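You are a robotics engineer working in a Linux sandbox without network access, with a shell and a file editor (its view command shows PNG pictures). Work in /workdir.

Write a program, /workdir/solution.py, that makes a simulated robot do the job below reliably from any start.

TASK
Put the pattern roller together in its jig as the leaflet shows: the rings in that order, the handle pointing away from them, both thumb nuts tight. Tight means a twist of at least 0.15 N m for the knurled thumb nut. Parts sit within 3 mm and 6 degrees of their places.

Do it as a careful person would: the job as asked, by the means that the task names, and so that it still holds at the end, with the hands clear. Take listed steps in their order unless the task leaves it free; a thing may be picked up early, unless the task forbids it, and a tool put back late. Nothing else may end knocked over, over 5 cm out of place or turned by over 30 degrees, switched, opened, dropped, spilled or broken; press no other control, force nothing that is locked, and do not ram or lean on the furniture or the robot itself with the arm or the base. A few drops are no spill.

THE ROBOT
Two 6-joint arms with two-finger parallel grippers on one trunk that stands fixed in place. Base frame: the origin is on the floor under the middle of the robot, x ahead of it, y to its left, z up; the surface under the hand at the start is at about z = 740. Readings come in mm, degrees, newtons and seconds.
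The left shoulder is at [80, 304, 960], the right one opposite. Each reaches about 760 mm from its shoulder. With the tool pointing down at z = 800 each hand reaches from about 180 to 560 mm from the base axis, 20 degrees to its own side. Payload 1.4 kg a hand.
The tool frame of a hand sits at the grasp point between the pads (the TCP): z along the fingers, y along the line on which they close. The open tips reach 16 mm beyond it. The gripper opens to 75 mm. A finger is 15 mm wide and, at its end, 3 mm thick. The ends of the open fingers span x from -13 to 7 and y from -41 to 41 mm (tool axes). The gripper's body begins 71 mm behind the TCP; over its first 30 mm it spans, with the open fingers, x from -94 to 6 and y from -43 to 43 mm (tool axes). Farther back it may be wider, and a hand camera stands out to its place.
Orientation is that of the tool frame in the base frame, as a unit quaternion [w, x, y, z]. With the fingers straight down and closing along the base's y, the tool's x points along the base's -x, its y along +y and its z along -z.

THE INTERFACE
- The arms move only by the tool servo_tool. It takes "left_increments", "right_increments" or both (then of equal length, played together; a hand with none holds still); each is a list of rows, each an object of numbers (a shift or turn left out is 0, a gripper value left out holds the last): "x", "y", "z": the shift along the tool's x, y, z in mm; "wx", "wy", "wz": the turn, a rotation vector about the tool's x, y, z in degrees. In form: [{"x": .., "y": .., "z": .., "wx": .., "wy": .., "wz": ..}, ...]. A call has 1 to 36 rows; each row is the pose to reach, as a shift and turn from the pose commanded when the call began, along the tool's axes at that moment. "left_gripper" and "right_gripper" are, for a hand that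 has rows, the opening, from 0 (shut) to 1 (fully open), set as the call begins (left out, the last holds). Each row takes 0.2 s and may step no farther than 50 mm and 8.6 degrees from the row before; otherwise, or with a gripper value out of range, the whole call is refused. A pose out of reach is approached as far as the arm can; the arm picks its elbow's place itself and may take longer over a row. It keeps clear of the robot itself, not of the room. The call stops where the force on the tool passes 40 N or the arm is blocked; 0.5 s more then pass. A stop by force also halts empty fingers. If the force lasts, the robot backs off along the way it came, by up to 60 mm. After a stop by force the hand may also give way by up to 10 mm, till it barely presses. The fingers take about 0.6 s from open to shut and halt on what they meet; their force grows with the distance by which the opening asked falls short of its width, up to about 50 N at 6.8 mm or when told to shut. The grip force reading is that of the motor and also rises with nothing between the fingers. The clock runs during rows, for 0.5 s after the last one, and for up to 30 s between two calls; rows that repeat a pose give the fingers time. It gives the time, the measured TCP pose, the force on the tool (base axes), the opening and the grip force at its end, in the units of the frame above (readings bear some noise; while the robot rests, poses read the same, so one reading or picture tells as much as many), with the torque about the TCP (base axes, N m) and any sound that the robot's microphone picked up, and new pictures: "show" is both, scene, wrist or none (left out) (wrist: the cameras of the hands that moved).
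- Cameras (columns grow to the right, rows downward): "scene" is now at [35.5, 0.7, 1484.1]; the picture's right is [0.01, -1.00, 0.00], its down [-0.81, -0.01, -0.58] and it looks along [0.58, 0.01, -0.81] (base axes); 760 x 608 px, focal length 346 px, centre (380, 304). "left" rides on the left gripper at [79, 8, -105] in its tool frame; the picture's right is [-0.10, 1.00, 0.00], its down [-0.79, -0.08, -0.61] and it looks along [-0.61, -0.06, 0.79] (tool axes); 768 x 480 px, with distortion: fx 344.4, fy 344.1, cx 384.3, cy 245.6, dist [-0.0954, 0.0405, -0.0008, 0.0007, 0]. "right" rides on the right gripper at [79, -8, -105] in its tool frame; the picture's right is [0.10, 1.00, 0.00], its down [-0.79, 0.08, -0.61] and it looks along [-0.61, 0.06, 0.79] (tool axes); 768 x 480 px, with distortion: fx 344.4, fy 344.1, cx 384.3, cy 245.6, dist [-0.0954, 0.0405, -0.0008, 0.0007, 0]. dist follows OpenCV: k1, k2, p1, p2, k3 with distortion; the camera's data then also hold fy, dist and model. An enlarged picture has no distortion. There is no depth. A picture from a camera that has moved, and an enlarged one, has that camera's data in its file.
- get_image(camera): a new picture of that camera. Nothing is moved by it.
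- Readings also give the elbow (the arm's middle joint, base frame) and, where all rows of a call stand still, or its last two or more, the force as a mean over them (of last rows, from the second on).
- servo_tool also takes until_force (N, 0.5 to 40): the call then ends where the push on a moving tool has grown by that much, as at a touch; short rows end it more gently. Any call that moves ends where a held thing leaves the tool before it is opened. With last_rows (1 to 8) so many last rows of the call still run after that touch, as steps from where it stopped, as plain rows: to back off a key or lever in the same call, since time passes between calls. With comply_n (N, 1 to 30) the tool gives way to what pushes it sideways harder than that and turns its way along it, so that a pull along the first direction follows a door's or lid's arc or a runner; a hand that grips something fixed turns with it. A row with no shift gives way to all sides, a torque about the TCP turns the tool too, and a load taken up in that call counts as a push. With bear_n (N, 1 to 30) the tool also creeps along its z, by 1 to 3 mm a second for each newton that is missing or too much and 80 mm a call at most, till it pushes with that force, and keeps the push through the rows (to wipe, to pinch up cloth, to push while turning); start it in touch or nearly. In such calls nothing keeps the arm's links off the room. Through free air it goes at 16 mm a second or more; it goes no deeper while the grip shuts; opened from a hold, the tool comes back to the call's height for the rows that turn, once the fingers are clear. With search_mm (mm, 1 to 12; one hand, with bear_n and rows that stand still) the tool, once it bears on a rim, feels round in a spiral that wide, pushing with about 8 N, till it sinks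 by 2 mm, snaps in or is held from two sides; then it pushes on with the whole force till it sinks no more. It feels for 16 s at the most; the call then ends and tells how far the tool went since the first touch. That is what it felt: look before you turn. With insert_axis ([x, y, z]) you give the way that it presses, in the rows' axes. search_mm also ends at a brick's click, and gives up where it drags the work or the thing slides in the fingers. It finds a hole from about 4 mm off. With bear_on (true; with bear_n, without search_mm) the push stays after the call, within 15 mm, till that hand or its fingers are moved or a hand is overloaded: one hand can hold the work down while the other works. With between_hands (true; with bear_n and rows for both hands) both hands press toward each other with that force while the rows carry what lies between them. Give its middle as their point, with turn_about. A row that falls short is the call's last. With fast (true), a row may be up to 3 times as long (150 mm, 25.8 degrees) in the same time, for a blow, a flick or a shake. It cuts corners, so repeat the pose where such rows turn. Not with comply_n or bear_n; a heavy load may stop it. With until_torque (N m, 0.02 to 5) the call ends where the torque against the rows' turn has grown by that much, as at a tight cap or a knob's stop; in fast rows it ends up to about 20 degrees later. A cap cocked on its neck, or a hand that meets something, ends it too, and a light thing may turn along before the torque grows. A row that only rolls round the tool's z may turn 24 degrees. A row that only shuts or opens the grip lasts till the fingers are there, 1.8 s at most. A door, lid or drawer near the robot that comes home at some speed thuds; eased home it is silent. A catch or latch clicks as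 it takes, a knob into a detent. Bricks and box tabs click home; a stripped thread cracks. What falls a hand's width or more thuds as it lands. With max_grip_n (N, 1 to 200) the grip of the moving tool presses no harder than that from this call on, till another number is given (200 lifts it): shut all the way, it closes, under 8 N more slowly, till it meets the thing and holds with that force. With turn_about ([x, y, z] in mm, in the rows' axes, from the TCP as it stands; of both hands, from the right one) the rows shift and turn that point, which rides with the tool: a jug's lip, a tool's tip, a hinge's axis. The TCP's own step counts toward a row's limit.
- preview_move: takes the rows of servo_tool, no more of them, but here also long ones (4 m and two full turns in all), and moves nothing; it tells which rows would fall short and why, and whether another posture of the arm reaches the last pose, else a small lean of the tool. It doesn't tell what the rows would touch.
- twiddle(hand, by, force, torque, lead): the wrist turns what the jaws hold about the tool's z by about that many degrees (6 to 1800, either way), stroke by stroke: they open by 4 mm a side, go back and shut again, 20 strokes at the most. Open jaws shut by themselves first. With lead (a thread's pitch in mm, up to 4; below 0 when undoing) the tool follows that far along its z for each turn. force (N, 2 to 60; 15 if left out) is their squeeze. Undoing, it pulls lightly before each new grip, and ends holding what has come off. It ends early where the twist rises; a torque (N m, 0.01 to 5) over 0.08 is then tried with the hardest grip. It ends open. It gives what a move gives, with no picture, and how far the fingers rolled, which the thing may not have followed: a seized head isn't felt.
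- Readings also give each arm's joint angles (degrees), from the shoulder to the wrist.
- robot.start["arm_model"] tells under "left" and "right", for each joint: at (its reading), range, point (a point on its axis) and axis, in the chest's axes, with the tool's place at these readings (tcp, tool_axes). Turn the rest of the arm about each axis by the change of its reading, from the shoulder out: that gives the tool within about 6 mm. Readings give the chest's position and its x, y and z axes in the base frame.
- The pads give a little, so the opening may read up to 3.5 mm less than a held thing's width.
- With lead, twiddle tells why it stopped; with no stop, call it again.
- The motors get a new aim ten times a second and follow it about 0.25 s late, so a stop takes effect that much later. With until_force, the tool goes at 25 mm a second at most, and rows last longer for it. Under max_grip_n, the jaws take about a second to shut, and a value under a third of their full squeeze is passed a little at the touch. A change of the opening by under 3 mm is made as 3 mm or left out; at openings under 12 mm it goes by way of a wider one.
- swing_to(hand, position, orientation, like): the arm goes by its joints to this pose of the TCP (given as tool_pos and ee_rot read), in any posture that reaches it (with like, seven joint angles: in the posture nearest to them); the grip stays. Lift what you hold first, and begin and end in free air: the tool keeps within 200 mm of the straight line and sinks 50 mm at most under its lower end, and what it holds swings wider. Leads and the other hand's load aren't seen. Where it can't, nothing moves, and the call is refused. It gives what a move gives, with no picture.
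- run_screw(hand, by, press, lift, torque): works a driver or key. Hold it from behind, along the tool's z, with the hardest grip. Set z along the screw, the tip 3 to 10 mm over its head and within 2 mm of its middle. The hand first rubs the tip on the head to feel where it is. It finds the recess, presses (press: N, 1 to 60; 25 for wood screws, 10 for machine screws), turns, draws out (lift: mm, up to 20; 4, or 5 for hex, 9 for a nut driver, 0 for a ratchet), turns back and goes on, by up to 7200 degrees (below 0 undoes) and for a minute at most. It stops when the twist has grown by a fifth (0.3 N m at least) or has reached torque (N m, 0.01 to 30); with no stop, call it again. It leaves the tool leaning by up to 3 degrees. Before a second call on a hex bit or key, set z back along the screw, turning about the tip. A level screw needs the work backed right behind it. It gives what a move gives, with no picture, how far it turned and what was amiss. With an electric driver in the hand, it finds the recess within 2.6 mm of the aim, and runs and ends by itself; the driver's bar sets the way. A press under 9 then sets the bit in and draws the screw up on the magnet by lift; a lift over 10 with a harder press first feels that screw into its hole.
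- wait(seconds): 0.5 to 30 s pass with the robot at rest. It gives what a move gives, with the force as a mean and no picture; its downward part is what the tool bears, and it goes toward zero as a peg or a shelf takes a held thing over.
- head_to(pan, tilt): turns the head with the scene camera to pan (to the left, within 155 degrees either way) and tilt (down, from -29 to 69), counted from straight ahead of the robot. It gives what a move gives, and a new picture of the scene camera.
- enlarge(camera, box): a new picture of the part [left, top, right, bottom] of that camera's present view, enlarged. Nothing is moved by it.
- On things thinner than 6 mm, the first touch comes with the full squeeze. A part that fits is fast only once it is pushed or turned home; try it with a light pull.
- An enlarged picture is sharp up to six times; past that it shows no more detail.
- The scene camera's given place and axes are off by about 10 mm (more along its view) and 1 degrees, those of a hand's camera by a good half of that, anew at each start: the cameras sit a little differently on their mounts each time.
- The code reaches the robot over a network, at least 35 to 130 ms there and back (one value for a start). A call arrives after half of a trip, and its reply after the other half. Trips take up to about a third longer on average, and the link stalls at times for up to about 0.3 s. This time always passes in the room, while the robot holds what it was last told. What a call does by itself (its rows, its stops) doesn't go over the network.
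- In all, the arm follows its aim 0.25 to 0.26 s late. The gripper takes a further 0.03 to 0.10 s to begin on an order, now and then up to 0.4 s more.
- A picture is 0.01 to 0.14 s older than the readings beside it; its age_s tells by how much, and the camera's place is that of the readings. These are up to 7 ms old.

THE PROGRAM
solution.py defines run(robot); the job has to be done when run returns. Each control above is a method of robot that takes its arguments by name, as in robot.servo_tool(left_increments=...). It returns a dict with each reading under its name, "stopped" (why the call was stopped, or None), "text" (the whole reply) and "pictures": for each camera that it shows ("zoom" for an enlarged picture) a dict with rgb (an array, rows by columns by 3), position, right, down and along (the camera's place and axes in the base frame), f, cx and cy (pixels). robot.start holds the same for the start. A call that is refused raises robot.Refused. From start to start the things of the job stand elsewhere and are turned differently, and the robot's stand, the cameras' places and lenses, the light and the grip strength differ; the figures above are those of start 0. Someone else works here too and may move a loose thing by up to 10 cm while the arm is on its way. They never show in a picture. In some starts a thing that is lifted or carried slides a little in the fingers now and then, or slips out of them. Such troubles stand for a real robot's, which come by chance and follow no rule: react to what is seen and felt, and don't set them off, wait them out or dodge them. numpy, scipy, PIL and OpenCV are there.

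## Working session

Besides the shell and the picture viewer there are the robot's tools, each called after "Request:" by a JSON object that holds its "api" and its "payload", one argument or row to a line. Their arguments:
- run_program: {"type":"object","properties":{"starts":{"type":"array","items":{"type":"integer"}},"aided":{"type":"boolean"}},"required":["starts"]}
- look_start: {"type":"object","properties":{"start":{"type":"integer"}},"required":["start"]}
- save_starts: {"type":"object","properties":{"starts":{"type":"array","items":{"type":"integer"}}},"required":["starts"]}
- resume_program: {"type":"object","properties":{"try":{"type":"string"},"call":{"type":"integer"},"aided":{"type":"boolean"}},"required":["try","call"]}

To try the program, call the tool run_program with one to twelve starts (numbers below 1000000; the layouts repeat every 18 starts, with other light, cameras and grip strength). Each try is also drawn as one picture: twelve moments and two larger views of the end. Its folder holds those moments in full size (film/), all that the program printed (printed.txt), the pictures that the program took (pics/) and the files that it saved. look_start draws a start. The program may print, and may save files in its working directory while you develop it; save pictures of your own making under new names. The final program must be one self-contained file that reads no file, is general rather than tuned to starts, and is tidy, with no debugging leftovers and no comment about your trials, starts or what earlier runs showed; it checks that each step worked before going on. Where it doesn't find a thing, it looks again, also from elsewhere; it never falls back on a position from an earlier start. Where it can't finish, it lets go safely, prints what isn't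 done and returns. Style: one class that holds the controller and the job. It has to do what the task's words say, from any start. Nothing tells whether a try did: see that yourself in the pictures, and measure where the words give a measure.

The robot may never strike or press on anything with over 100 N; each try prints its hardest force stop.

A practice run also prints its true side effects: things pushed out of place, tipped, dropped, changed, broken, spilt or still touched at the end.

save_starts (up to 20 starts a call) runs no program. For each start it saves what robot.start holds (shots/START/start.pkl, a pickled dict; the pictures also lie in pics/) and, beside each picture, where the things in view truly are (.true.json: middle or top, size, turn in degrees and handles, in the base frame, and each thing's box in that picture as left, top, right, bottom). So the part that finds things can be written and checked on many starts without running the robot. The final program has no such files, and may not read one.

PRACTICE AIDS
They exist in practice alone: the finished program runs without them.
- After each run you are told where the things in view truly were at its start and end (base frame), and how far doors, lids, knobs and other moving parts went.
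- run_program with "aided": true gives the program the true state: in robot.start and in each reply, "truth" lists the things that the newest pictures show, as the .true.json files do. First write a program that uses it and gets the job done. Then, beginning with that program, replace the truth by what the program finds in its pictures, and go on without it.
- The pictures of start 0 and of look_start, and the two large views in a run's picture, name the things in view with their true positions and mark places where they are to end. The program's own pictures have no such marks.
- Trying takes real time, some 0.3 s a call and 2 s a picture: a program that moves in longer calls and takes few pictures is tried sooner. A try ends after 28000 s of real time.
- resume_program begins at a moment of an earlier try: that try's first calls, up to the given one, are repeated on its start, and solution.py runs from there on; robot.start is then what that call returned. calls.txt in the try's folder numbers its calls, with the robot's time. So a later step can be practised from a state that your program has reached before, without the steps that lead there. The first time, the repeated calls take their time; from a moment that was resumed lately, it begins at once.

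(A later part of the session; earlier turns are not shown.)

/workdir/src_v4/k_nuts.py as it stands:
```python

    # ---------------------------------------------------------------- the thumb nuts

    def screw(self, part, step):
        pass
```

```bash
cd /workdir && cat src/g_plan.py src/i_look.py
```

```text
    # ---------------------------------------------------------------- keeping clear

    @staticmethod
    def stamp(maps, things, rises):
        """Height maps, one for each margin, with the things added: grown sideways by it and upward by the rise."""
        maps = maps.copy()
        for form, pose in things:
            for planes, points in zip(form.planes, form.solids):
                normal = planes[:, :3] @ pose[:3, :3].T
                corners = (carry(pose, points)[:, :2] - FLOOR_PLAN[:, 0, 0]) / CELL
                window = tuple(slice(max(0, int(low) - 22), max(0, int(high) + 22))
                               for low, high in zip(corners.min(0), corners.max(0)))
                spare = normal @ pose[:3, 3] - planes[:, 3] - np.moveaxis(FLOOR_PLAN, 0, -1)[window] @ normal[:, :2].T
                steep = np.where(abs(normal[:, 2]) < 1e-6, 1e-6, normal[:, 2])
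                for plan, margin, rise in zip(maps, MARGINS, rises):
                    bound = (spare + margin * norm(normal[:, :2], axis=1) + rise * abs(steep)) / steep
                    top, bottom = bound[..., steep > 0].min(-1), bound[..., steep < 0].max(-1)
                    plan[window] = np.where(top >= bottom, np.maximum(plan[window], top), plan[window])
        return maps

    def map_room(self, *more):
        rises = np.maximum(MARGINS - 12, 0)
        table = (TABLE + rises[:, None, None] + 0 * FLOOR_PLAN[0]).astype(np.float32)
        things = [(form, EYE) for form in (BOARD, FITTINGS, CLUTTER, *more)]
        self.room = self.stamp(table, things + [(TRUNK, self.base)], rises)

    def relief(self, without=None, seated=None):
        """The height maps of the room as it is, or without a loose part, or with other parts seated."""
        return self.stamp(self.room, self.roller(seated) + self.loose(without), MARGINS / 2)

    @staticmethod
    def cloud(opening, load=None):
        """Points on the hand and its load, each with how far it has to stay above things."""
        fingers = [FINGER_CRUST * (1, side, 1) + (0, side * opening / 2, 0) for side in (1, -1)]
        points = np.vstack([PALM_CRUST, *fingers])
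        points = np.c_[points, np.interp(points[:, 2], (-90, 0), (6, .4))]
        if load:
            skin = carry(load.pose, KINDS[load.name].form.skin)
            points = np.vstack([points, np.c_[skin, np.full(len(skin), -1)]])
        return points.astype(np.float32)

    @staticmethod
    def margin(points, maps):
        """For each set of points, the widest of the margins that it keeps; 0 if none."""
        row, column = (np.clip(((points[..., k] - FLOOR_PLAN[k, 0, 0]) / CELL + .5).astype(np.int32), 0,
                               maps.shape[k + 1] - 1) for k in (0, 1))
        kept, (owner, point) = np.full(len(points), MARGINS[-1]), np.nonzero(points[..., 2] < maps[-1][row, column])
        row, column, height = row[owner, point], column[owner, point], points[owner, point, 2]
        for plan, less in zip(maps[::-1], [*MARGINS[-2::-1], 0]):
            kept[owner[height < plan[row, column]]] = less
        return kept

    def leeway(self, arm, angles, cloud, maps):
        """The margins that hand, wrist and forearm keep at these joint readings."""
        tools, kept = (arm.bias @ self.forward(arm, angles)).astype(np.float32), np.zeros(len(angles))
        for k in range(0, len(tools), 100):
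            points = carry(tools[k:k + 100], cloud[:, :3])
            points[..., 2] -= cloud[:, 3]
            kept[k:k + 100] = self.margin(points, maps)
        elbow, wrist, hand = ((self.base @ frame)[:, None, :3, 3] for frame in self.links(arm.side, angles)[2:5])
        spine = np.stack([wrist, (wrist + hand) / 2, .8 * wrist + .2 * elbow, .6 * wrist + .4 * elbow], 1)
        belly = (spine + loop(-36, 26, sides=6)).reshape(len(angles), 24, 3)
        return kept * (self.margin(belly, maps) >= 12)

    def rate(self, arm, stages, cloud, maps):
        """From 0 to 1: how much play joints and hand have at the worst of the stages, for each choice of poses."""
        shape_of, stages = stages[0].shape[:-2], [tools.reshape(-1, 4, 4) for tools in stages]
        key = (stages[0][:, :3] * (100, 100, 100, 2) + .137).round().reshape(-1, 12) @ np.cos(np.arange(12.) ** 2)
        _, first, copies = np.unique(key.round(6), return_index=True, return_inverse=True)
        quality, postures = 1. * (stages[0][first, 2, 2] < .1), np.zeros((len(stages), len(first), 6))
        for angles, tools in zip(postures, stages):
            live = quality > 0
            angles[live] = self.backward(arm, tools[first[live]])
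            spare = np.minimum(angles - LOWEST, HIGHEST - angles).min(1)
            quality = np.minimum(quality, np.sqrt(np.clip((spare - 2) / 22, 0, 1)))
        ease = np.ones(len(first))
        for angles in postures:
            live = quality * ease > 0
            kept = self.leeway(arm, angles[live], cloud, maps)
            ease[live] = np.minimum(ease[live], np.interp(kept, (0, 2, 4, 7, 12), (0, .25, .6, .9, 1)))
        for name, tool in self.shunned:
            if name == arm.name:
                for tools in stages:
                    ease[norm((tools[first] - tool)[:, :3] / (.4, .4, .4, 25), axis=(1, 2)) < 1] *= .3
        return (quality * ease)[copies].reshape(shape_of)

    # ---------------------------------------------------------------- choosing grasps

    @staticmethod
    def grasps(name, pose):
        """Poses of the tool in the frame of a part that lies so, with the fingertips just clear of its support."""
        known = KINDS[name]
        up = pose[2, :3]
        upright = known.round and abs(up[2]) > .7
        up = UP * np.sign(up[2]) if upright else up
        grasps = (known.holds[:, None] @ turn(1, np.arange(0, 360, 5)) @ shift(-PAD)).reshape(-1, 4, 4)
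        grasps = grasps[(grasps[:, :3, 2] @ up < -.55) & (abs(grasps[:, :3, 1] @ up) < .3)]
        heights = known.form.corners @ up
        tips = np.array([(x, side * (known.width / 2 + 8), 16) for x in (-7, 6.5) for side in (1, -1)])
        lift = max(heights.min() + 1.4, heights.max() - 26) - (carry(grasps, tips) @ up).min(1)
        lift = np.maximum(lift, 0)
        return (shift(lift[:, None] * up) @ grasps)[upright | (lift < 7) | (name == 'plate')]

    def rate_picks(self, arm, tools, opening, maps):
        stages = [tools @ shift(0, 0, -back) for back in (0, 14, 30, STANDOFF)] + [shift(0, 0, 25) @ tools]
        quality = self.rate(arm, stages, self.cloud(opening), maps)
        sight = np.vstack([np.linspace(arm.mount[:3, 3] - back * UP, PAD, 40)[:-4] for back in (16, STANDOFF)])
        quality[quality > 0] *= np.interp(self.margin(carry(tools[quality > 0], sight), maps), (0, 2, 7), (.15, .6, 1))
        return quality

    def rate_seats(self, arm, step, grasps, maps):
        """The quality of seating a part held by each of the grasps, for each of its twin poses."""
        known = KINDS[step.name]
        tools = (self.frame @ step.pose @ known.twins)[None] @ grasps[:, None]
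        hover = TIP + 8 + known.half - step.pose[2, 3]
        stages = [shift(0, 0, rise) @ tools for rise in np.linspace(step.drop, hover, 3)]
        stages += [stages[0] @ shift(0, 0, -back) for back in (25, STANDOFF)]
        quality = self.rate(arm, stages, self.cloud(known.width + 8), maps)
        lean = np.degrees(np.arccos(-tools[..., 2, 2].clip(-1, 1))) * np.sign(tools[..., 2, 0] * -1)
        return quality * (1 - .003 * abs(lean - 22)) * (1 - .002 * norm(carry(grasps, PAD[None])[..., :2], axis=-1))

    def pick_options(self, part, maps):
        """The grasps for a loose part and, for each arm, their qualities and the openings they need."""
        grasps, options = self.grasps(part.name, part.pose), []
        for arm in self.arms:
            openings = KINDS[part.name].width + np.array([15, 8])
            quality = np.array([share * self.rate_picks(arm, part.pose @ grasps, opening, maps)
                                for share, opening in zip((1, .7), openings)])
            options.append((arm, quality.max(0), openings[quality.argmax(0)]))
        return grasps, options

    def plan_direct(self, part, step):
        """The best way to take a loose part straight to its seat."""
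        maps, plans = self.relief(part), [Record(quality=0.)]
        grasps, options = self.pick_options(part, maps)
        for arm, quality, openings in options:
            live = np.flatnonzero(quality)
            if len(live):
                both = quality[live] * self.rate_seats(arm, step, grasps[live], maps).max(1)
                k = live[both.argmax()]
                plans.append(Record(quality=both.max(), arm=arm, part=part, grasp=grasps[k], opening=openings[k], spot=None))
        return max(plans, key=lambda plan: plan.quality)

    def free_spots(self, name, attitude, count, maps):
        """Poses on the board, in this attitude and turned at random, that have room around them."""
        form = KINDS[name].form
        height = -carry(attitude, form.corners)[:, 2].min()
        places = self.dice.uniform((-130, -360, height), (130, 360, height), (8 * count, 3))
        spots = shift(places) @ turn(2, self.dice.uniform(0, 360, len(places))) @ attitude
        skin = carry(spots, form.skin)
        inside = (abs(skin[..., :2]) < (135, 365)).all((1, 2))
        return spots[inside & (self.margin(skin * (1, 1, 0) + 3 * UP, maps) >= 12)][:count]

    def plan_relay(self, part, step):
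        """The best way to lay a loose part down elsewhere, so that it can be taken to its seat from there."""
        known = KINDS[part.name]
        now, later = self.relief(part), self.relief(part, STEPS[:step.index])
        grasps, options = self.pick_options(part, now)
        best = Record(quality=0.)
        for attitude in turn(0, [0, 90, 180, 270] if part.name == 'handle' else [0, 180]):
            next_grasps = self.grasps(part.name, attitude)
            onward = [self.rate_seats(arm, step, next_grasps, later).max(1) for arm in self.arms]
            if not np.any(onward) or not any(((attitude @ grasps)[quality > 0, 2, 2] < -.55).any() for _, quality, _ in options):
                continue
            for spot in self.free_spots(part.name, attitude, 120, later):
                plan = Record(quality=0.)
                for arm, quality, openings in options:
                    live = self.dice.permutation(np.flatnonzero(quality > best.quality))[:60]
                    both = quality[live] * self.rate_picks(arm, spot @ grasps[live], known.width + 10, later)
                    if both.max(initial=0) > plan.quality:
                        k = live[both.argmax()]
                        plan = Record(quality=both.max(), arm=arm, part=part, grasp=grasps[k], opening=openings[k], spot=spot)
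                second = 0.
                for arm, quality in zip(self.arms, onward) if plan.quality > best.quality else ():
                    live = self.dice.permutation(np.flatnonzero(quality > best.quality))[:120]
                    both = quality[live] * self.rate_picks(arm, spot @ next_grasps[live], known.width + 15, later)
                    second = max(second, both.max(initial=0))
                plan.quality = min(plan.quality, second)
                best = max(best, plan, key=lambda plan: plan.quality)
                if best.quality > .6:
                    return best
        return best

    # ---------------------------------------------------------------- looking around

    def scene_view(self, pan, tilt):
        self.state = self.robot.head_to(pan=pan, tilt=tilt)
        corners = np.array([(x, y, BOARD_HEIGHT) for x in (200, 780) for y in (-560, 600)])
        return self.mosaic(self.as_view(self.state['pictures']['scene']), corners)

    def survey(self, step=None):
        """Parks the arms and finds the board and the loose parts with the scene camera, also a step's on its rod."""
        for arm in self.arms:
            self.park(arm)
        for pan, tilt in (0, 55), (10, 48), (-10, 62):
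            view = self.scene_view(pan, tilt)
            board = self.find_board(view)
            if board is not None:
                break
        else:
            raise RuntimeError('the board is not to be seen')
        view.pose = inv(board) @ view.pose
        view.rgb *= self.white_gain(view)
        if step is None:
            self.base = inv(board)
            self.map_room(self.find_leaflet(view))
        screens, earlier, self.parts = [(FITTINGS, EYE), *self.roller()], self.parts, []
        threaded = step and self.find_on_rod(view, step, screens)
        if threaded is not None:
            self.parts.append(Record(name=step.name, pose=threaded))
        for name in KINDS:
            for _, pose in self.detect(view, name, self.missing(name), screens + self.loose()):
                self.parts.append(Record(name=name, pose=pose))
        for part in earlier:
            if self.missing(part.name) and self.colour_share(view, part.name, part.pose, screens + self.loose()) is None:
                self.parts.append(part)

    def missing(self, name):
        return KINDS[name].count - sum(thing.name == name for thing in self.parts + self.seated)

    def viewpoints(self, arm, target):
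        """Joint readings, well above the work, from which the hand's camera sees the target."""
        x, y, z, heading, lean = self.dice.uniform((-170, -330, 195, -130, -25), (60, 330, 225, 130, 35), (1500, 5)).T
        tools = shift(np.c_[x, y, z]) @ turn(2, heading) @ turn(1, 180 - lean)
        seen = (inv(tools @ self.mount(arm)) @ (*target, 1))[:, :3]
        tools = tools[(abs(seen[:, 0]) < .6 * seen[:, 2]) & (abs(seen[:, 1] / seen[:, 2] + .25) < .25)]
        quality = self.rate(arm, [tools], self.cloud(75), self.relief())
        return self.backward(arm, tools[quality >= min(.9, quality.max(initial=0))])

    def learn_arm(self, arm):
        """Looks at the jig from postures far apart, to learn where the hand truly is."""
        postures, tried = self.viewpoints(arm, JIG[:3, 3] + 40 * UP), []
        self.grip(arm, 75)
        while len(arm.sights) < 4:
            if len(tried) == 10 or not len(postures):
                raise RuntimeError(f"the {arm.name} hand can't take its bearings")
            apart = norm(postures[:, None] - (tried or postures.mean(0)[None]), axis=2).min(1)
            tried.append(postures[apart.argmax() if tried else apart.argmin()])
            if not self.travel(arm, tried[-1]):
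                continue
            if not arm.fingers:
                self.sight_fingers(arm)
            if arm.fingers:
                self.take_bearings(arm)
        self.park(arm)

    def search(self, name):
        """Looks for a part that the scene camera doesn't show, with the hands' cameras."""
        for x, y in (100, 20), (100, 130), (100, -110), (0, 260), (0, -260), (-100, 0), (130, 340), (130, -340):
            arm = self.arms[y < 50]
            postures = self.viewpoints(arm, (x, y, 0))
            tools = arm.bias @ self.forward(arm, postures[np.argsort(-abs(postures[:, 5]))[:3]])
            if not any(self.go_to(arm, tool, tool) for tool in tools):
                continue
            self.take_bearings(arm)
            view = self.hand_view(arm)
            view.rgb *= self.white_gain(view)
            for _, pose in self.detect(view, name, 1, self.world()[1:] + self.fingers(arm)):
                self.parts.append(Record(name=name, pose=pose))
                return
        raise RuntimeError('it is nowhere to be seen')

    def close_view(self, arm, name, pose, *more):
        corners = carry(pose, KINDS[name].form.corners)
        return self.hand_view(arm, np.vstack([corners - 6, corners + 6, *more]))

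    def measure(self, arm, part):
        """A loose part's pose as seen from close by, and the view."""
        view = self.close_view(arm, part.name, part.pose)
        pose = self.refine(view, part.name, [part.pose], self.world(part)[1:] + self.fingers(arm))
        if pose is None:
            raise RuntimeError('it is not where it was')
        return pose, view

    def inspect(self, arm, part):
        pose, view = self.measure(arm, part)
        part.pose = self.settle(view, part.name, pose, -UP, 2.5)

    def check_hold(self, arm, view=None):
        """Measures how the part sits in the fingers."""
        name, tool = arm.held.name, self.tool(arm)
        view = view or self.close_view(arm, name, tool @ arm.held.pose)
        screens = self.fingers(arm) + self.roller()
        for twists in [0], range(-60, 61, 10):
            guesses = tool @ shift(PAD) @ turn(1, twists) @ shift(-PAD) @ arm.held.pose
            pose = self.refine(view, name, guesses, screens, arm.held.squash)
            if pose is not None:
                arm.held.pose = inv(tool) @ pose
                return
        raise RuntimeError("it doesn't sit in the fingers as it should")

    def gauge_squash(self, arm, before):
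        """Finds how much the grip narrows a rubber ring, which makes it look farther away than just before."""
        held, eye = arm.held, self.mount(arm)[:3, 3]
        view, scale = self.close_view(arm, held.name, self.tool(arm) @ held.pose), 1.
        for _ in range(3):
            self.check_hold(arm, view)
            scale = np.clip(scale * norm(before[:3, 3] - eye) / norm(held.pose[:3, 3] - eye), .94, .99)
            held.squash = EYE - (1 - scale) * np.outer(*[np.r_[held.pose[1, :3], 0]] * 2)

    def sight_rods(self, arm, anchor, view, screens):
        """Corrects a trusted bias of the arm by where the view shows the rods.

        The joints' play is small: what goes beyond it is the frame leaning in its jig, and isn't followed."""
        things = [(FITTINGS, EYE), *self.roller([step for step in self.seated if step.name == 'plate'])]
        screens = screens + self.fingers(arm) + self.roller([step for step in self.seated if step.name != 'plate'])[1:]
        slide, pivot = self.seek(view, things, 3, screens)[1], self.frame[:3, :] @ (0, 0, SHOULDER + 10, 1)
        motion, share, _ = self.fit([view], [(form, slide @ pose) for form, pose in things], pivot,
                                    (1, 1, 1, .25, .25, .25), screens, (8, 5, 3, 2, 2))
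        if share > .45:
            error = gap(motion @ slide @ shift(pivot), shift(pivot))
            arm.bias = nudge(error * min(1, 2 / norm(error[:3])), pivot) @ anchor
            view.pose = arm.bias @ inv(anchor) @ view.pose

    def check_aim(self, arm, anchor):
        """Measures the held part and the rods in one close picture."""
        arm.bias = anchor
        view = self.close_view(arm, arm.held.name, self.tool(arm) @ arm.held.pose, carry(self.frame, ROD_ENDS))
        self.check_hold(arm, view)
        self.sight_rods(arm, anchor, view, self.carried(arm))
```

```bash
cd /workdir && cat src/j_work.py src/k_nuts.py src/y_main.py
```

```text
    # ---------------------------------------------------------------- handling the parts

    def pick(self, plan):
        """Takes up a part as planned. Tells whether it did; if not, the plan no longer fits."""
        arm, part, planned = plan.arm, plan.part, plan.part.pose
        self.grip(arm, plan.opening)
        if not self.go_to(arm, planned @ plan.grasp @ shift(0, 0, -STANDOFF), planned @ plan.grasp):
            return False
        self.take_bearings(arm)
        for back, tolerance, pace in (16, 1.5, 10), (0, .8, 5):
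            self.inspect(arm, part)
            if norm(gap(planned, part.pose) * (1, 1, 1, .6, .6, .6)) > 7:
                return False
            self.reach(arm, part.pose @ plan.grasp @ shift(0, 0, -back), tolerance, pace)
        before = inv(self.tool(arm)) @ self.measure(arm, part)[0] if 'ring' in part.name else None
        self.grip(arm, 0, 45 if part.name == 'handle' else GRIP_FORCE)
        if abs(self.width(arm) - KINDS[part.name].width + 1.5) > 4:
            self.release(arm, plan.opening)
            raise RuntimeError('the fingers missed it')
        arm.held = Record(name=part.name, pose=inv(plan.grasp), squash=EYE)
        self.parts = [other for other in self.parts if other is not part]
        if before is not None:
            self.gauge_squash(arm, before)
        self.lift(arm)
        self.check_hold(arm)
        return True

    def on_rod(self, pose):
        """Whether a part's hole is over one of the rods."""
        return min(norm((inv(self.frame) @ pose)[:2, 3] - (0, y)) for y in (ROUND_ROD, 0, SQUARE_ROD)) < 5

    def lift(self, arm):
        pose = self.tool(arm) @ arm.held.pose
        rise = TIP + 8 + KINDS[arm.held.name].half - pose[2, 3] if self.on_rod(pose) else 25
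        self.glide(arm, shift(0, 0, rise) @ self.tool(arm), 6.)

    def release(self, arm, opening):
        """Opens the fingers and draws them back. Gives the part that they held."""
        part = arm.held and Record(name=arm.held.name, pose=self.tool(arm) @ arm.held.pose)
        arm.held = None
        self.parts += [part] if part else []
        self.grip(arm, opening)
        self.glide(arm, self.tool(arm) @ shift(0, 0, -STANDOFF))
        return part

    def lay_down(self, arm, spots):
        """Lays the held part on the best of the spots."""
        opening, tools = KINDS[arm.held.name].width + 10, spots @ inv(arm.held.pose)
        for _ in range(min(6, len(spots))):
            quality = self.rate_picks(arm, tools, opening, self.relief())
            tool = tools[quality.argmax()]
            if quality.any() and self.go_to(arm, shift(0, 0, 25) @ tool, tool):
                break
        else:
            raise RuntimeError('there is no place to lay it down')
        self.take_bearings(arm)
        self.reach(arm, shift(0, 0, .5) @ tool, 1.5, 5.)
        self.inspect(arm, self.release(arm, opening))

    def relay(self, plan):
        if self.pick(plan):
            self.lay_down(plan.arm, plan.spot[None])

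    def fetch(self, step):
        """Takes up a part for the step, first laying it elsewhere if it can't go to its seat from where it is."""
        for _ in range(8):
            if not any(part.name == step.name for part in self.parts):
                self.search(step.name)
            parts = [part for part in self.parts if part.name == step.name]
            parts = [part for part in parts if self.on_rod(part.pose)] or parts
            plan = max((self.plan_direct(part, step) for part in parts), key=lambda plan: plan.quality)
            if plan.quality < .2:
                detour = max((self.plan_relay(part, step) for part in parts), key=lambda plan: plan.quality)
                if detour.quality > 1.5 * plan.quality:
                    self.relay(detour)
                    continue
            if not plan.quality:
                raise RuntimeError('no hand can take it to its seat')
            if self.pick(plan):
                return plan.arm
        raise RuntimeError('it could not be taken up')

    def thread(self, arm, step):
        """Leads the held part over its rod, feeling for the hole at the stud's tip and shoulder, and lets go."""
        known = KINDS[step.name]
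        lowest = step.pose[2, 3] - known.half + step.drop

        def holding(underside, aside=(0, 0)):
            tool = self.frame @ shift(0, 0, underside + known.half - seat[2, 3]) @ seat @ inv(arm.held.pose)
            return shift(aside[0] * np.cross(tool[:3, 1], UP) + aside[1] * tool[:3, 1]) @ tool

        def height():
            return (inv(self.frame) @ self.tool(arm) @ arm.held.pose)[2, 3] - known.half

        def line_up(underside, aside):
            for _ in range(4):
                self.glide(arm, holding(underside, aside), 5.)
                self.check_aim(arm, anchor)
                if norm(gap(self.tool(arm), holding(underside, aside)) * (1, 1, .4, .3, .3, .3)) < .9:
                    break

        def sink(underside, aside, pace):
            levels = np.linspace(height(), max(underside, lowest), 8)
            self.follow(arm, self.joint_path(arm, [holding(level, aside) for level in levels]), pace, pushing=True)
            self.check_hold(arm)
            return height() < levels[-1] + 2.3

        for _ in range(6):
            quality = self.rate_seats(arm, step, inv(arm.held.pose)[None], self.relief())[0]
            seat = step.pose @ known.twins[quality.argmax()]
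            if quality.any() and self.go_to(arm, holding(TIP + 10), holding(lowest)):
                break
        else:
            raise RuntimeError("it can't be seated as it is held")
        self.take_bearings(arm)
        anchor = arm.bias
        self.check_aim(arm, anchor)
        for rim in step.rims:
            for aside in FEELERS:
                line_up(rim + 3.5, aside)
                if sink(rim - 4.5, aside, 1.5) and (lowest > rim - 7 or sink(rim - 10, aside, 2.5)):
                    break
            else:
                raise RuntimeError("it won't go over the rod")
        for _ in range(10):
            if height() < lowest + 2.3:
                break
            if not sink(height() - (12 if step.name == 'handle' else 25), (0, 0), 4.):
                self.glide(arm, holding(height() + 3), 4.)
                self.take_bearings(arm)
        self.check_seat(arm, self.release(arm, known.width + 8), step)

    def check_seat(self, arm, part, step):
        """Finds how far down its rod the part has gone."""
        corners = carry(part.pose, KINDS[step.name].form.corners)
        view = self.close_view(arm, step.name, self.frame @ step.pose, corners)
        pose = self.find_on_rod(view, step, self.world(part)[1:] + self.fingers(arm))
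        if pose is None:
            raise RuntimeError('it is not to be seen on its rod')
        part.pose = pose

    # ---------------------------------------------------------------- the thumb nuts

    @staticmethod
    def around(nut, lean, headings):
        """Poses of the tool with the pads on the knurl of an upright nut."""
        return shift(nut[:3, 3] + 3 * UP) @ turn(2, headings) @ turn(1, 180 - lean) @ shift(.5, 0, -10)

    def plan_strokes(self, part, step):
        """The arm, lean and span of headings with which a nut is best turned."""
        maps, cloud, headings = self.relief(part), self.cloud(KINDS['nut'].width + 9), np.arange(180, -181, -10)
        plans = []
        for arm in self.arms:
            for lean in range(5, 56, 5):
                top, bottom = (self.around(pose, lean, headings) for pose in (part.pose, self.frame @ step.pose))
                quality = self.rate(arm, [bottom, top, top @ shift(0, 0, -25)], cloud, maps)
                for count in range(5, 14):
                    worst = np.lib.stride_tricks.sliding_window_view(quality, count).min(1)
                    k = worst.argmax()
                    plans.append(Record(quality=worst[k] * count ** .5 * (1 - abs(lean - 12) / 60), arm=arm, lean=lean,
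                                        headings=np.linspace(headings[k], headings[k + count - 1], 4 * count - 3)))
        return max(plans, key=lambda plan: plan.quality)

    def sight_nut(self, arm, part, step):
        """Takes the hand's bearings on the frame and gives the nut's height above its seat."""
        self.take_bearings(arm)
        view = self.close_view(arm, 'nut', part.pose, carry(self.frame, ROD_ENDS))
        self.sight_rods(arm, arm.bias, view, self.loose())
        pose = self.find_on_rod(view, step, self.world(part)[1:] + self.fingers(arm))
        if pose is None:
            raise RuntimeError('it is not to be seen on its stud')
        part.pose = pose
        return pose[2, 3] - (self.frame @ step.pose)[2, 3]

    def stroke(self, plan, part, headings, force, torque, spin):
        """Grips a nut, turns it clockwise and lets go. Gives the turn after which it took the torque, else None."""
        arm, tools = plan.arm, self.around(part.pose, plan.lean, headings)
        self.reach(arm, tools[0], 1.2, 5.)
        self.grip(arm, 0, force)
        if abs(self.width(arm) - KINDS['nut'].width) > 4:
            self.grip(arm, KINDS['nut'].width + 9)
            raise RuntimeError('the fingers missed it')
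        self.follow(arm, self.joint_path(arm, tools[1:]), 20., spin, until_torque=torque)
        stopped, turned = self.state['stopped'], norm(gap(tools, self.tool(arm) @ np.tile(EYE, (len(tools), 1, 1)))[:, 3:], axis=1).argmin()
        self.grip(arm, KINDS['nut'].width + 9)
        self.follow(arm, self.joint_path(arm, tools[turned::-1]), 20., 7.5)
        return headings[0] - headings[turned] if stopped else None

    def screw(self, part, step):
        """Runs a nut down its stud, stroke by stroke, and tightens it."""
        for _ in range(6):
            plan = self.plan_strokes(part, step)
            arm, (first, last) = plan.arm, self.around(part.pose, plan.lean, plan.headings[[0, -1]])
            if plan.quality and self.go_to(arm, first @ shift(0, 0, -25), last):
                break
        else:
            raise RuntimeError('no hand can turn it')
        self.grip(arm, KINDS['nut'].width + 9)
        height = self.sight_nut(arm, part, step)
        for count in range(1, 80):
            met = self.stroke(plan, part, plan.headings, 15, SNUG, 5.) is not None
            if met or count % 3 == 0:
                height = self.sight_nut(arm, part, step)
            if met and height < 1.2 and self.stroke(plan, part, plan.headings[:13], 45, TIGHT, 1.2) is not None:
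                break
        else:
            raise RuntimeError("it won't get tight")
        self.glide(arm, self.tool(arm) @ shift(0, 0, -25))

    # ---------------------------------------------------------------- the job

    def __init__(self, robot):
        self.robot, self.state, self.dice = robot, robot.start, np.random.default_rng(0)
        self.base, self.frame = shift(-480, 0, -BOARD_HEIGHT), JIG
        self.parts, self.seated, self.shunned = [], [], []
        self.arms = [self.new_arm('left', -1), self.new_arm('right', 1)]
        self.map_room()

    def prepare(self):
        self.survey()
        for arm in self.arms:
            self.learn_arm(arm)

    def clear_the_way(self):
        """Moves the parts away that the growing roller would shut in."""
        for name in KINDS:
            last = [step for step in STEPS if step.name == name][-1]
            for part in [part for part in self.parts if part.name == name and norm(part.pose[:2, 3] - JIG[:2, 3]) < 220]:
                now, later = (max(quality.max() for _, quality, _ in self.pick_options(part, self.relief(part, seated))[1])
                              for seated in ([], STEPS[:last.index]))
                if later < min(.3, now - .1):
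                    plan = self.plan_relay(part, last)
                    if plan.quality > later:
                        self.relay(plan)

    def arrived(self, step):
        """The loose part that has got to the step's seat, if any."""
        for part in self.parts:
            offset = part.pose[:3, 3] - (self.frame @ step.pose)[:3, 3]
            if part.name == step.name and norm(offset[:2]) < 3 and offset[2] < (9.5 if step.name == 'nut' else 2.5):
                return part

    def install(self, step):
        for _ in range(4):
            part = self.arrived(step)
            if part:
                if step.name == 'nut':
                    self.screw(part, step)
                self.parts = [other for other in self.parts if other is not part]
                self.seated.append(step)
                return
            self.thread(self.fetch(step), step)
        raise RuntimeError("it won't go home")

    def let_go(self):
        """Frees the hands: a part on its rod is left there, any other is laid on the board."""
        for arm in self.arms:
            if arm.held:
                name, pose = arm.held.name, self.tool(arm) @ arm.held.pose
                if self.on_rod(pose) and pose[2, 3] - KINDS[name].half < STEPS[len(self.seated)].rims[-1] - 5:
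                    self.release(arm, KINDS[name].width + 8)
                else:
                    self.lift(arm)
                    attitudes, maps = turn(0, [0, 90, 180, 270] if name == 'handle' else [0, 180]), self.relief()
                    self.lay_down(arm, np.vstack([self.free_spots(name, attitude, 300, maps) for attitude in attitudes]))

    def persist(self, what, action, step=None):
        """Carries out an action, looking at everything anew after each setback. Tells whether it was done."""
        for attempt in range(3):
            try:
                if attempt:
                    self.let_go()
                    self.survey(step)
                action()
                return True
            except (RuntimeError, self.robot.Refused) as setback:
                print(f'{what}: {setback}')
        return False

    def build(self):
        if self.persist('Preparing', self.prepare):
            self.persist('Making room', self.clear_the_way, STEPS[0])
            for step in STEPS:
                if not self.persist(f'Step {step.index + 1}, {step.name}', lambda: self.install(step), step):
                    break
        try:
            self.let_go()
            for arm in self.arms:
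                self.park(arm)
        except (RuntimeError, self.robot.Refused) as setback:
            print(f'Clearing the hands: {setback}')
        left = [step.name for step in STEPS[len(self.seated):]]
        print('Not done: ' + ', '.join(left) if left else 'The roller is put together and both nuts are tight.')


def run(robot):
    Roller(robot).build()
```

```bash
cd /workdir && cat src/c_vision.py src/d_scene.py src/z_debug.py
```

```text
class Roller:
    # ---------------------------------------------------------------- fitting shapes to pictures

    @staticmethod
    def project(view, points):
        """Pixels and distances of world points."""
        local = (points - view.pose[:3, 3]) @ view.pose[:3, :3]
        return local[..., :2] / np.maximum(local[..., 2:], 1) * view.f + view.centre, local[..., 2]

    @staticmethod
    def ray(view, pixels):
        flat = (np.asarray(pixels) - view.centre) / view.f
        return np.concatenate([flat, np.ones_like(flat[..., :1])], -1) @ view.pose[:3, :3].T

    def ground(self, view, pixels, height):
        """The points at this height that the pixels show."""
        ray, eye = self.ray(view, pixels), view.pose[:3, 3]
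        return eye + ray * ((height - eye[2]) / np.minimum(ray[..., 2:], -1e-3))

    @staticmethod
    def sample(image, pixels):
        grid = pixels.reshape(-1, pixels.shape[-2], 2).astype(np.float32)
        values = cv2.remap(image, grid, None, cv2.INTER_LINEAR, borderMode=cv2.BORDER_REPLICATE)
        return values.reshape(pixels.shape[:-1] + image.shape[2:])

    @staticmethod
    def hidden(eye, points, things, margin):
        """Which points lie behind the things, grown by the margin, as seen from the eye."""
        covered = np.zeros(len(points), bool)
        for form, pose in things:
            back = inv(pose)
            origin = carry(back, eye[None])[0]
            rays = carry(back, points) - origin
            length = norm(rays, axis=1)
            for planes, ball in zip(form.planes, form.balls):
                middle = ball[:3] - origin
                near = np.flatnonzero(middle @ middle - (rays @ middle / length) ** 2 < (ball[3] + 2) ** 2)
                slope = rays[near] @ planes[:, :3].T
                cross = (margin - planes[:, :3] @ origin - planes[:, 3]) / np.where(abs(slope) < 1e-9, 1e-9, slope)
                enter = np.where(slope < 0, cross, 0).max(1)
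                leave = np.where(slope < 0, 1, cross).min(1)
                covered[near[enter < np.minimum(leave, 1)]] = True
        return covered

    def outline(self, view, things, screens=()):
        """The edges of the things (pairs of shape and pose) that the view shows: points, directions, weights."""
        eye, found = view.pose[:3, 3], []
        for form, pose in things:
            sight = unit(carry(inv(pose), eye[None]) - form.point)
            facing = np.einsum('nkj,nj->nk', form.faces, sight)
            shown = (facing.max(1) > 0) & (form.crease | (facing.min(1) <= 0))
            shown &= ~(form.crease & (facing.min(1) > 0) & (facing.max(1) < .12))
            found.append(np.c_[carry(pose, form.point[shown]), form.along[shown] @ pose[:3, :3].T, form.weight[shown]])
        found = np.vstack(found)
        pixels, distance = self.project(view, found[:, :3])
        found = found[(distance > 20) & (pixels > 4).all(1) & (pixels < np.array(view.rgb.shape[1::-1]) - 5).all(1)]
        found = found[~self.hidden(eye, found[:, :3], things, -.08)]
        found = found[~self.hidden(eye, found[:, :3], screens, .6)]
        return found[:, :3], found[:, 3:6], found[:, 6]

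    def across(self, view, points, along):
        """Pixels of edge points, the edges' normals in the picture, and how much they are foreshortened."""
        pixels, distance = self.project(view, points)
        run = self.project(view, points + .1 * along)[0] - pixels
        return pixels, unit(run)[:, ::-1] * [1, -1], norm(run, axis=1) * 10 * distance / view.f

    @staticmethod
    def grain(view, scale):
        """The direction of the picture's edges as cosine and sine of twice their angle, at a reduced size."""
        if scale not in view.cache:
            small = cv2.resize(view.rgb, None, fx=1 / scale, fy=1 / scale, interpolation=cv2.INTER_AREA)
            small = cv2.GaussianBlur(np.log(small + 15), (0, 0), .7)
            dx, dy = cv2.Sobel(small, -1, 1, 0, scale=1 / 8), cv2.Sobel(small, -1, 0, 1, scale=1 / 8)
            xx, yy, xy = (dx * dx).sum(2), (dy * dy).sum(2), (dx * dy).sum(2)
            field = np.dstack([xx - yy, 2 * xy]) / (xx + yy + .05 ** 2)[..., None]
            view.cache[scale] = cv2.GaussianBlur(field, (0, 0), .6)
        return view.cache[scale]

    def seek(self, view, things, radius, screens=()):
        """Slides the things across the view, by up to the radius, to where the picture has their edges.

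        Gives the score and the shift."""
        points, along, weight = self.outline(view, things, screens)
        if len(points) < 12:
            return 0., EYE
        every = len(points) // 160 + 1
        points, along, weight = points[::every], along[::every], weight[::every]
        pixels, normal, seen = self.across(view, points, along)
        size = self.project(view, points.mean(0))[1] / view.f
        scale = int(np.clip(round(.4 / size), 1, 4))
        span = int(min(radius / size / scale + 1, 90))
        field = self.grain(view, scale)
        pattern = np.c_[normal[:, 0] ** 2 - normal[:, 1] ** 2, 2 * normal.prod(1)] * (weight * seen)[:, None]
        spots = ((pixels + .5) / scale - .5).round().astype(int)
        low, high = spots.min(0), spots.max(0) + 1
        template = np.zeros((*(high - low)[::-1], 2), np.float32)
        np.add.at(template, tuple((spots - low).T[::-1]), pattern / (weight @ seen))
        window = cv2.warpAffine(field, np.c_[np.eye(2), span - low], tuple(map(int, high - low + 2 * span)))
        _, score, _, best = cv2.minMaxLoc(cv2.matchTemplate(window, template, cv2.TM_CCORR))
        return score, shift(view.pose[:3, :2] @ (np.array(best) - span) * scale * size)

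    def align(self, view, things, slack, screens):
        """Searches widely for the motion of the things, about the eye, that lays them on the picture's edges."""
        points, along, weight = self.outline(view, things, screens)
        if len(points) < 12:
            return EYE
        eye, chance = view.pose[:3, 3], weight * self.across(view, points, along)[2]
        chosen = self.dice.choice(len(points), 240, p=chance / chance.sum())
        points, normal = points[chosen], self.across(view, points[chosen], along[chosen])[1]
        pattern = np.c_[normal[:, 0] ** 2 - normal[:, 1] ** 2, 2 * normal.prod(1)]
        best = np.zeros((1, 6))
        for scale, spread in ((8, 1), (8, .4), (6, .25), (4, .15), (4, .08), (3, .05)):
            steps = best[self.dice.integers(len(best), size=3000)] + self.dice.normal(size=(3000, 6)) * slack * spread
            spin = Rotation.from_rotvec(steps[:, 3:], degrees=True).as_matrix()
            pixels = self.project(view, (points - eye) @ spin.transpose(0, 2, 1) + eye + steps[:, None, :3])[0]
            field = cv2.copyMakeBorder(self.grain(view, scale), 1, 1, 1, 1, cv2.BORDER_CONSTANT)
            score = (self.sample(field, (pixels + .5) / scale + .5) * pattern).sum(2).mean(1)
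            best = steps[np.argsort(.003 * np.square(steps / slack).sum(1) - score)[:25]]
        return nudge(best[0], eye)

    def edges(self, view, pixels, normal, reach):
        """Offsets along the normals to the clearest edge within reach, and how clear it is (0 to 1)."""
        offsets = np.arange(-reach - 2, reach + 2.1, .5 if reach < 5 else 1.)
        line = pixels[:, None] + normal[:, None] * offsets[:, None]
        side = normal[:, None, ::-1] * [1, -1]
        colour = sum(self.sample(view.rgb, line + k * side) for k in (-1.5, 0, 1.5)) / 3
        lag = 2 if reach < 5 else 1
        slope = norm(colour[:, 2 * lag:] - colour[:, :-2 * lag], axis=2)
        offsets, rows = offsets[lag:-lag], np.arange(len(pixels))
        peaks = (slope[:, 1:-1] >= slope[:, :-2]) & (slope[:, 1:-1] > slope[:, 2:])
        clear = slope / (slope + .12 * colour[:, lag:-lag].mean(2) + 4)
        best = (clear[:, 1:-1] * peaks * np.exp(-.5 * (offsets[1:-1] / reach) ** 2)).argmax(1) + 1
        before, top, after = slope[rows, best - 1], slope[rows, best], slope[rows, best + 1]
        between = np.clip((after - before) / (2 * (2 * top - before - after) + 1e-6), -.5, .5)
        strength = np.clip((clear[rows, best] - .2) / .35, 0, 1) * peaks[rows, best - 1]
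        return offsets[best] + between * (offsets[1] - offsets[0]), strength

    def fit(self, views, things, pivot, slack, screens=(), reaches=(8, 5, 3, 2, 2)):
        """Moves the things, as one body, onto their edges in the views.

        Slack is how far the six freedoms about the pivot may be off. Gives the motion, the share of the
        outline that was found and the information matrix."""
        step, prior = np.zeros(6), np.diag(1 / np.square(slack))
        information, share = np.zeros((6, 6)), 0.
        for reach in reaches:
            motion = nudge(step, pivot)
            placed = [(form, motion @ pose) for form, pose in things]
            rows = []
            for view in views:
                points, along, weight = self.outline(view, placed, screens)
                if len(points) < 8:
                    continue
                pixels, normal, seen = self.across(view, points, along)
                offset, strength = self.edges(view, pixels, normal, reach)
                distance = self.project(view, points)[1]
                pull = np.c_[normal, -(normal * (pixels - view.centre)).sum(1) / view.f] @ view.pose[:3, :3].T
                pull *= (view.f / distance)[:, None]
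                twist = np.radians(np.cross(points - pivot - step[:3], pull))
                blur = np.hypot(.35, .04 * view.f / distance)
                rows.append(np.c_[pull, twist, offset, strength, weight * seen, blur])
            if not rows:
                return EYE, 0., information
            rows = np.vstack(rows)
            slopes, (offset, strength, weight, blur) = rows[:, :6], rows[:, 6:].T
            change = np.zeros(6)
            for width in np.geomspace(reach, max(.5, reach / 4), 5):
                miss = offset - slopes @ change
                trust = strength * weight * min(.2, 60 / weight.sum()) / blur ** 2 / (1 + (miss / width) ** 2) ** 2
                information = slopes.T @ (slopes * trust[:, None])
                change = np.linalg.solve(information + prior, slopes.T @ (trust * offset) - prior @ step)
            step = step + change
            share = (strength * (abs(offset - slopes @ change) < 2.5 * blur)) @ weight / weight.sum()
        return nudge(step, pivot), share, information

    # ---------------------------------------------------------------- the scene camera

    @staticmethod
    def as_view(picture, pose=None, gain=1.):
        if pose is None:
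            pose = shift(picture['position'])
            axes = np.array([picture['right'], picture['down'], picture['along']]).T
            pose[:3, :3] = Rotation.from_matrix(axes).as_matrix()
        return Record(rgb=(picture['rgb'] * gain).astype(np.float32), pose=pose, f=picture['f'],
                      centre=np.array([picture['cx'], picture['cy']]) - .5, cache={})

    def mosaic(self, whole, corners):
        """The part of the scene camera's view that holds the corners, stitched from enlarged pictures."""
        size = np.array(whole.rgb.shape[1::-1])
        tile, pixels = size // 4, self.project(whole, corners)[0].clip(0, size)
        count = np.ceil(np.ptp(pixels, axis=0) / tile).astype(int)
        first = np.clip((pixels.min(0) + pixels.max(0) - count * tile) / 2, 0, size - count * tile).astype(int)
        rows = []
        for row in range(count[1]):
            rows.append([])
            for column in range(count[0]):
                left, top = map(int, first + tile * (column, row))
                box = [left, top, left + int(tile[0]), top + int(tile[1])]
                piece = self.as_view(self.robot.enlarge(camera='scene', box=box)['pictures']['zoom'])
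                small = cv2.resize(piece.rgb, tuple(map(int, tile)), interpolation=cv2.INTER_AREA)
                plain = whole.rgb[box[1]:box[3], box[0]:box[2]]
                fair = (np.maximum(small, plain) < 245) & (small > 15)
                rows[-1].append(piece.rgb * np.median(plain[fair] / small[fair]))
                if not row and not column:
                    view = piece
        view.rgb, view.pose = np.vstack([np.hstack(row) for row in rows]), whole.pose
        return view

    def find_board(self, view):
        """The board's pose in the frame of the view, or None. It is the large oblong less red than the table."""
        x, y = np.mgrid[100:850:5, -700:700:5]
        pixels = self.project(view, np.dstack([x, y, np.full(x.shape, BOARD_HEIGHT)]))[0]
        soft = cv2.GaussianBlur(view.rgb, (0, 0), 1.5) + 5
        redness = np.log(soft[..., 0] / soft[..., 1])
        plan = self.sample(redness, pixels).clip(*np.percentile(redness, (3, 90)))
        inner, outer = cv2.blur(plan, (152, 60)), cv2.blur(plan, (164, 72))
        spot = np.unravel_index((outer - inner).argmax(), plan.shape)
        border = (outer[spot] * 164 * 72 - inner[spot] * 152 * 60) / (164 * 72 - 152 * 60)
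        mask = cv2.GaussianBlur((redness < (border + inner[spot]) / 2) * np.float32(200), (0, 0), 3)
        stencil = Record(**{**vars(view), 'rgb': np.dstack([mask] * 3)})
        pose = shift(x[spot], y[spot], BOARD_HEIGHT)
        slack = (30, 30, 30, 2, 2, 5)
        pose = self.fit([stencil], [(BOARD_TOP, pose)], pose[:3, 3], slack, reaches=(60, 40, 20, 10, 5))[0] @ pose
        motion, share, _ = self.fit([view], self.fixed(pose), pose[:3, 3], slack, reaches=(4, 3, 2, 2))
        return motion @ pose if share > .35 else None

    @staticmethod
    def fixed(board=EYE):
        return [(BOARD, board), (FITTINGS, board), (FRAME, board @ JIG)]

    def white_gain(self, view):
        """The gains that turn the board's top into a set grey."""
        x, y = np.mgrid[-140:141:10, -370:371:10]
        pixels, distance = self.project(view, np.dstack([x, y, 0 * x]))
        shown = (distance > 0) & (pixels > 0).all(-1) & (pixels < view.rgb.shape[1::-1]).all(-1)
        return 128 / np.median(self.sample(view.rgb, pixels)[shown], axis=0)

    def find_leaflet(self, view):
        """A shape around the leaflet, which leans behind the board and is paler than the table."""
        x, y = np.mgrid[158:330:2, -400:400:2]
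        plan = np.log(self.sample(view.rgb, self.project(view, np.dstack([x, y, np.full(x.shape, TABLE)]))[0]) + 8)
        pale = cv2.morphologyEx(np.uint8(plan[..., 0] - plan[..., 2] < .13), cv2.MORPH_CLOSE, np.ones((7, 7)))
        _, labels = cv2.connectedComponents(cv2.morphologyEx(pale, cv2.MORPH_OPEN, np.ones((15, 15))))
        sheet = (labels > 0) & (labels == np.bincount(labels[-1], labels[-1] > 0).argmax())
        foot = np.vstack([np.c_[x[sheet] - 4, y[sheet]], (330, -300), (330, 300), (440, -300), (440, 300)])
        foot = np.c_[foot[ConvexHull(foot).vertices], np.full(len(ConvexHull(foot).vertices), TABLE)]
        return shape([np.vstack([foot, foot + (110, 0, 257)])], step=500)


# ================= development only =================
import os, pickle, time, traceback, base64, zlib
np.set_printoptions(precision=1, suppress=True, linewidth=220)
OUT = open('out.txt', 'w')
T0 = time.time()
DBG = Record(view=None, n=0, fits=[], truth=None, seeks=[])
def LOG(*a):
    print(*a, file=OUT, flush=True)
def desc(T):
    return '%s h%.0f l%.0f r%.0f' % (T[:3, 3], np.degrees(np.arctan2(-T[0, 1], T[1, 1])), np.degrees(np.arcsin(-T[2, 0].clip(-1, 1))), np.degrees(np.arcsin(T[2, 1].clip(-1, 1))))
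def pdesc(T):
    return '%s ax%s yaw%.1f' % (T[:3, 3], np.degrees(np.arcsin(T[:2, 2].clip(-1, 1))) * np.sign(T[2, 2]), np.degrees(np.arctan2(T[1, 0], T[0, 0])))
def snap(self, tag, things, screens=()):
    v = DBG.view; DBG.n += 1
    im = np.clip(v.rgb, 0, 255).astype(np.uint8).copy()
    try:
        for u in self.project(v, self.outline(v, things, screens)[0])[0]: cv2.circle(im, tuple((u * 16).astype(int)), 14, (0, 255, 0), -1, cv2.LINE_AA, 4)
    except Exception: pass
    cv2.putText(im, '%d %s' % (DBG.n, tag), (5, 25), 0, .8, (255, 255, 255), 2)
    cv2.imwrite('d%03d.jpg' % DBG.n, im[..., ::-1], [1, 80])
    return '#%d' % DBG.n
def true_of(name, near):
    T = DBG.truth
    if not T: return ''
    T = T['things'] if isinstance(T, dict) else T
    for t in T:
        if 'board' in t['name']: DBG.board = np.array([*t['centre'][:2], 752])
    c = [t for t in T if name.split()[0] in t['name']]
    if not c or not hasattr(DBG, 'board'): return ''
    t = min(c, key=lambda t: norm(t['centre'] - DBG.board - near))
    return 'TRUE %s t%s y%s' % (t['centre'] - DBG.board - JIG[:3, 3] * (near[2] > 60), t.get('tilt'), t.get('yaw'))
def wrap(name, after=None, before=None):
    inner = getattr(Roller, name)
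    def outer(self, *a, **k):
        if before: before(self, *a, **k)
        mark = len(DBG.fits)
        try:
            r = inner(self, *a, **k)
        except RuntimeError as e:
            LOG('%6.1f !! %s: %s' % (self.state['time_s'], name, e), np.array(DBG.fits[mark:][-4:]) * 100)
            if name in ('inspect', 'check_hold'): LOG('    ', snap(self, 'FAILED ' + name, self.loose() + self.carried(a[0]), self.fingers(a[0])))
            raise
        if after:
            m = after(self, r, *a, **k)
            if m: LOG('%6.1f %s:' % (self.state['time_s'], name), m, (np.array(DBG.fits[mark:][-3:]) * 100).round().astype(int) if DBG.fits[mark:] else '')
        return r
    setattr(Roller, name, outer)
def keep(self, r, *a, **k): DBG.view = r
wrap('hand_view', keep); wrap('scene_view', keep)
wrap('fit', lambda self, r, *a, **k: DBG.fits.append(r[1]))
wrap('seek', lambda self, r, *a, **k: DBG.seeks.append(r[0]))
wrap('survey', lambda self, r, *a: snap(self, 'survey', self.world()) + ' ' + '; '.join('%s %s' % (p.name, p.pose[:3, 3].round()) for p in self.parts))
def bearings_before(self, arm, *a): DBG.tool = self.tool(arm)
wrap('take_bearings', lambda self, r, arm: '%s %s off %s bias %s' % (arm.name, r, gap(DBG.tool, self.tool(arm)), gap(inv(arm.bias) @ self.tool(arm), self.tool(arm))) + ('' if r else snap(self, 'bearings', self.world())), bearings_before)
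wrap('sight_fingers', lambda self, r, arm: str(arm.errors[18:]))
def inspect_before(self, arm, part): DBG.pose = part.pose
wrap('inspect', lambda self, r, arm, part: '%s %s moved %s %s %s' % (part.name, pdesc(part.pose), gap(DBG.pose, part.pose), snap(self, 'inspect', [(KINDS[part.name].form, part.pose)], self.fingers(arm)), true_of(part.name, part.pose[:3, 3])), inspect_before)
def hold_before(self, arm, view=None): DBG.hold = arm.held.pose
wrap('check_hold', lambda self, r, arm, view=None: None if view else '%s slid %s w %.1f F %s %s %s' % ('SINK ' + pdesc(inv(self.frame) @ self.tool(arm) @ arm.held.pose) if DBG.pushing else '', gap(DBG.hold, arm.held.pose)[[0, 1, 2, 4]], self.width(arm), np.array(self.state[arm.name + '_wrist_force']).round(), snap(self, 'hold', self.carried(arm), self.fingers(arm)), true_of(arm.held.name, (self.tool(arm) @ arm.held.pose)[:3, 3])), hold_before)
wrap('check_aim', lambda self, r, arm, anchor: '%s corr %s slid %s F %s %s %s' % (pdesc(inv(self.frame) @ self.tool(arm) @ arm.held.pose), gap(anchor @ inv(arm.bias) @ self.tool(arm), self.tool(arm))[:3], gap(DBG.hold, arm.held.pose)[[0, 1, 2, 4]], np.array(self.state[arm.name + '_wrist_force']).round(), snap(self, 'aim', self.roller() + self.carried(arm), self.fingers(arm)), true_of(arm.held.name, (self.tool(arm) @ arm.held.pose)[:3, 3])), bearings_before)
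def rod_before(self, *a): DBG.seeks.clear()
wrap('find_on_rod', lambda self, r, view, step, screens: '%s score %.2f at seat %.2f median %.2f %s %s' % (None if r is None else (r[2, 3] - step.pose[2, 3]), max(DBG.seeks), DBG.seeks[0], np.median(DBG.seeks), snap(self, 'rod', [(KINDS[step.name].form, self.frame @ step.pose if r is None else r)], screens), true_of(step.name, (self.frame @ step.pose)[:3, 3])), rod_before)
wrap('pick', lambda self, r, plan: str(r), lambda self, plan: LOG('       plan %s %s q%.2f open %s %s %s' % (plan.part.name, plan.arm.name, plan.quality, plan.opening, desc(plan.part.pose @ plan.grasp), '' if plan.spot is None else 'to ' + pdesc(plan.spot))))
wrap('release', None, lambda self, arm, opening: LOG('       release at', desc(self.tool(arm)), pdesc(self.tool(arm) @ arm.held.pose) if arm.held else ''))
def follow_before(self, arm, path, pace, *a, **k):
    DBG.pushing = k.get('pushing')
    if np.ndim(pace): LOG('       travel %s to %s pace %s' % (arm.name, desc(arm.bias @ self.forward(arm, path[-1])), np.percentile(pace, (0, 25, 50)).round()))
wrap('follow', None, follow_before)
wrap('reach', lambda self, r, arm, tool, *a: 'miss %s' % gap(self.tool(arm), tool) if self.miss(arm, tool) > (a[0] if a else 1) + .3 else None)
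wrap('servo', lambda self, r, arm, *a, **k: ' '.join(x for x in self.state if 'reach' in x))
wrap('sight_nut', lambda self, r, *a: 'height %.2f' % r)
wrap('plan_strokes', lambda self, r, *a: 'q%.2f %s lean %s %s' % (r.quality, r.arm.name, r.lean, r.headings[[0, -1]]) if r.quality else 'none')
wrap('stroke', lambda self, r, plan, part, h, *a: '%s %s | %s | %s' % (a, r, DBG.stroke, true_of('frame', JIG[:3, 3] + 70 * UP)))
def stroke_after(self, r, arm, path, *a, **k):
    if 'until_torque' in k: DBG.stroke = 'at %s T %s F %s w %.1f %s %s' % (desc(inv(self.frame) @ self.tool(arm) @ shift(-.5, 0, 10)), (np.array(self.state[arm.name + '_ft_torque']) * 100).round(), np.array(self.state[arm.name + '_wrist_force']).round(), self.width(arm), self.state['stopped'], true_of('frame', JIG[:3, 3] + 70 * UP))
wrap('follow', stroke_after)
wrap('gauge_squash', lambda self, r, arm, before: 'scale %.3f' % np.linalg.det(arm.held.squash))
wrap('allowed', lambda self, r, *a: None if r else 'NO')
wrap('go_to', lambda self, r, *a: None if r else 'NO')
wrap('thread'); wrap('fetch'); wrap('lay_down'); wrap('screw')
def checkpoint(self, step):
    LOG('===== step', step.index, step.name, 'time %.1f real %.0f' % (self.state['time_s'], time.time() - T0), true_of('frame', JIG[:3, 3] + 70 * UP))
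    arms = [{k: v for k, v in vars(a).items() if k != 'lens'} | {'lens': Record(f=a.lens.f, centre=a.lens.centre)} for a in self.arms]
    if not os.path.exists('state%02d.pkl' % step.index): pickle.dump(dict(base=self.base, parts=self.parts, seated=len(self.seated), arms=arms, leaflet=DBG.leaflet, time=self.state['time_s']), open('state%02d.pkl' % step.index, 'wb'))
wrap('install', None, checkpoint)
def keep_leaflet(self, r, *a): DBG.leaflet = r
wrap('find_leaflet', keep_leaflet)
class Spy:
    def __init__(self, robot): self.robot = robot
    def __getattr__(self, name):
        f = getattr(self.robot, name)
        if name in ('start', 'Refused'): return f
        def call(**k):
            r = f(**k)
            for line in r.get('text', '').split('\n'):
                if 'sound' in line or 'heard' in line: LOG('       SOUND', line)
            if r.get('truth'): DBG.truth = r['truth']
            return r
        return call
RESUME = None
def resume(robot):
    s = pickle.loads(zlib.decompress(base64.b64decode(RESUME)))
    self = Roller.__new__(Roller)
    self.robot, self.state, self.dice, self.frame, self.shunned = robot, robot.start, np.random.default_rng(0), JIG, []
    self.base, self.parts, self.seated, self.arms = s['base'], s['parts'], STEPS[:s['seated']], [Record(**a) for a in s['arms']]
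    for a in self.arms: vars(a).setdefault('play', 0.); vars(a).setdefault('scatter', np.zeros(6)); vars(a).setdefault('doubt', 1.)
    DBG.leaflet = s['leaflet']; self.map_room(s['leaflet'])
    if 'left_tool_pos' not in self.state: self.state = robot.wait(seconds=.5)
    return self
def run(robot):
    try:
        if RESUME:
            self = resume(Spy(robot))
            for step in STEPS[len(self.seated):]:
                if not self.persist(f'Step {step.index + 1}, {step.name}', lambda: self.install(step), step): break
            for arm in self.arms: self.park(arm)
        else:
            Roller(Spy(robot)).build()
    except Exception:
        LOG(traceback.format_exc()); raise
    LOG('real %.0f' % (time.time() - T0))
```

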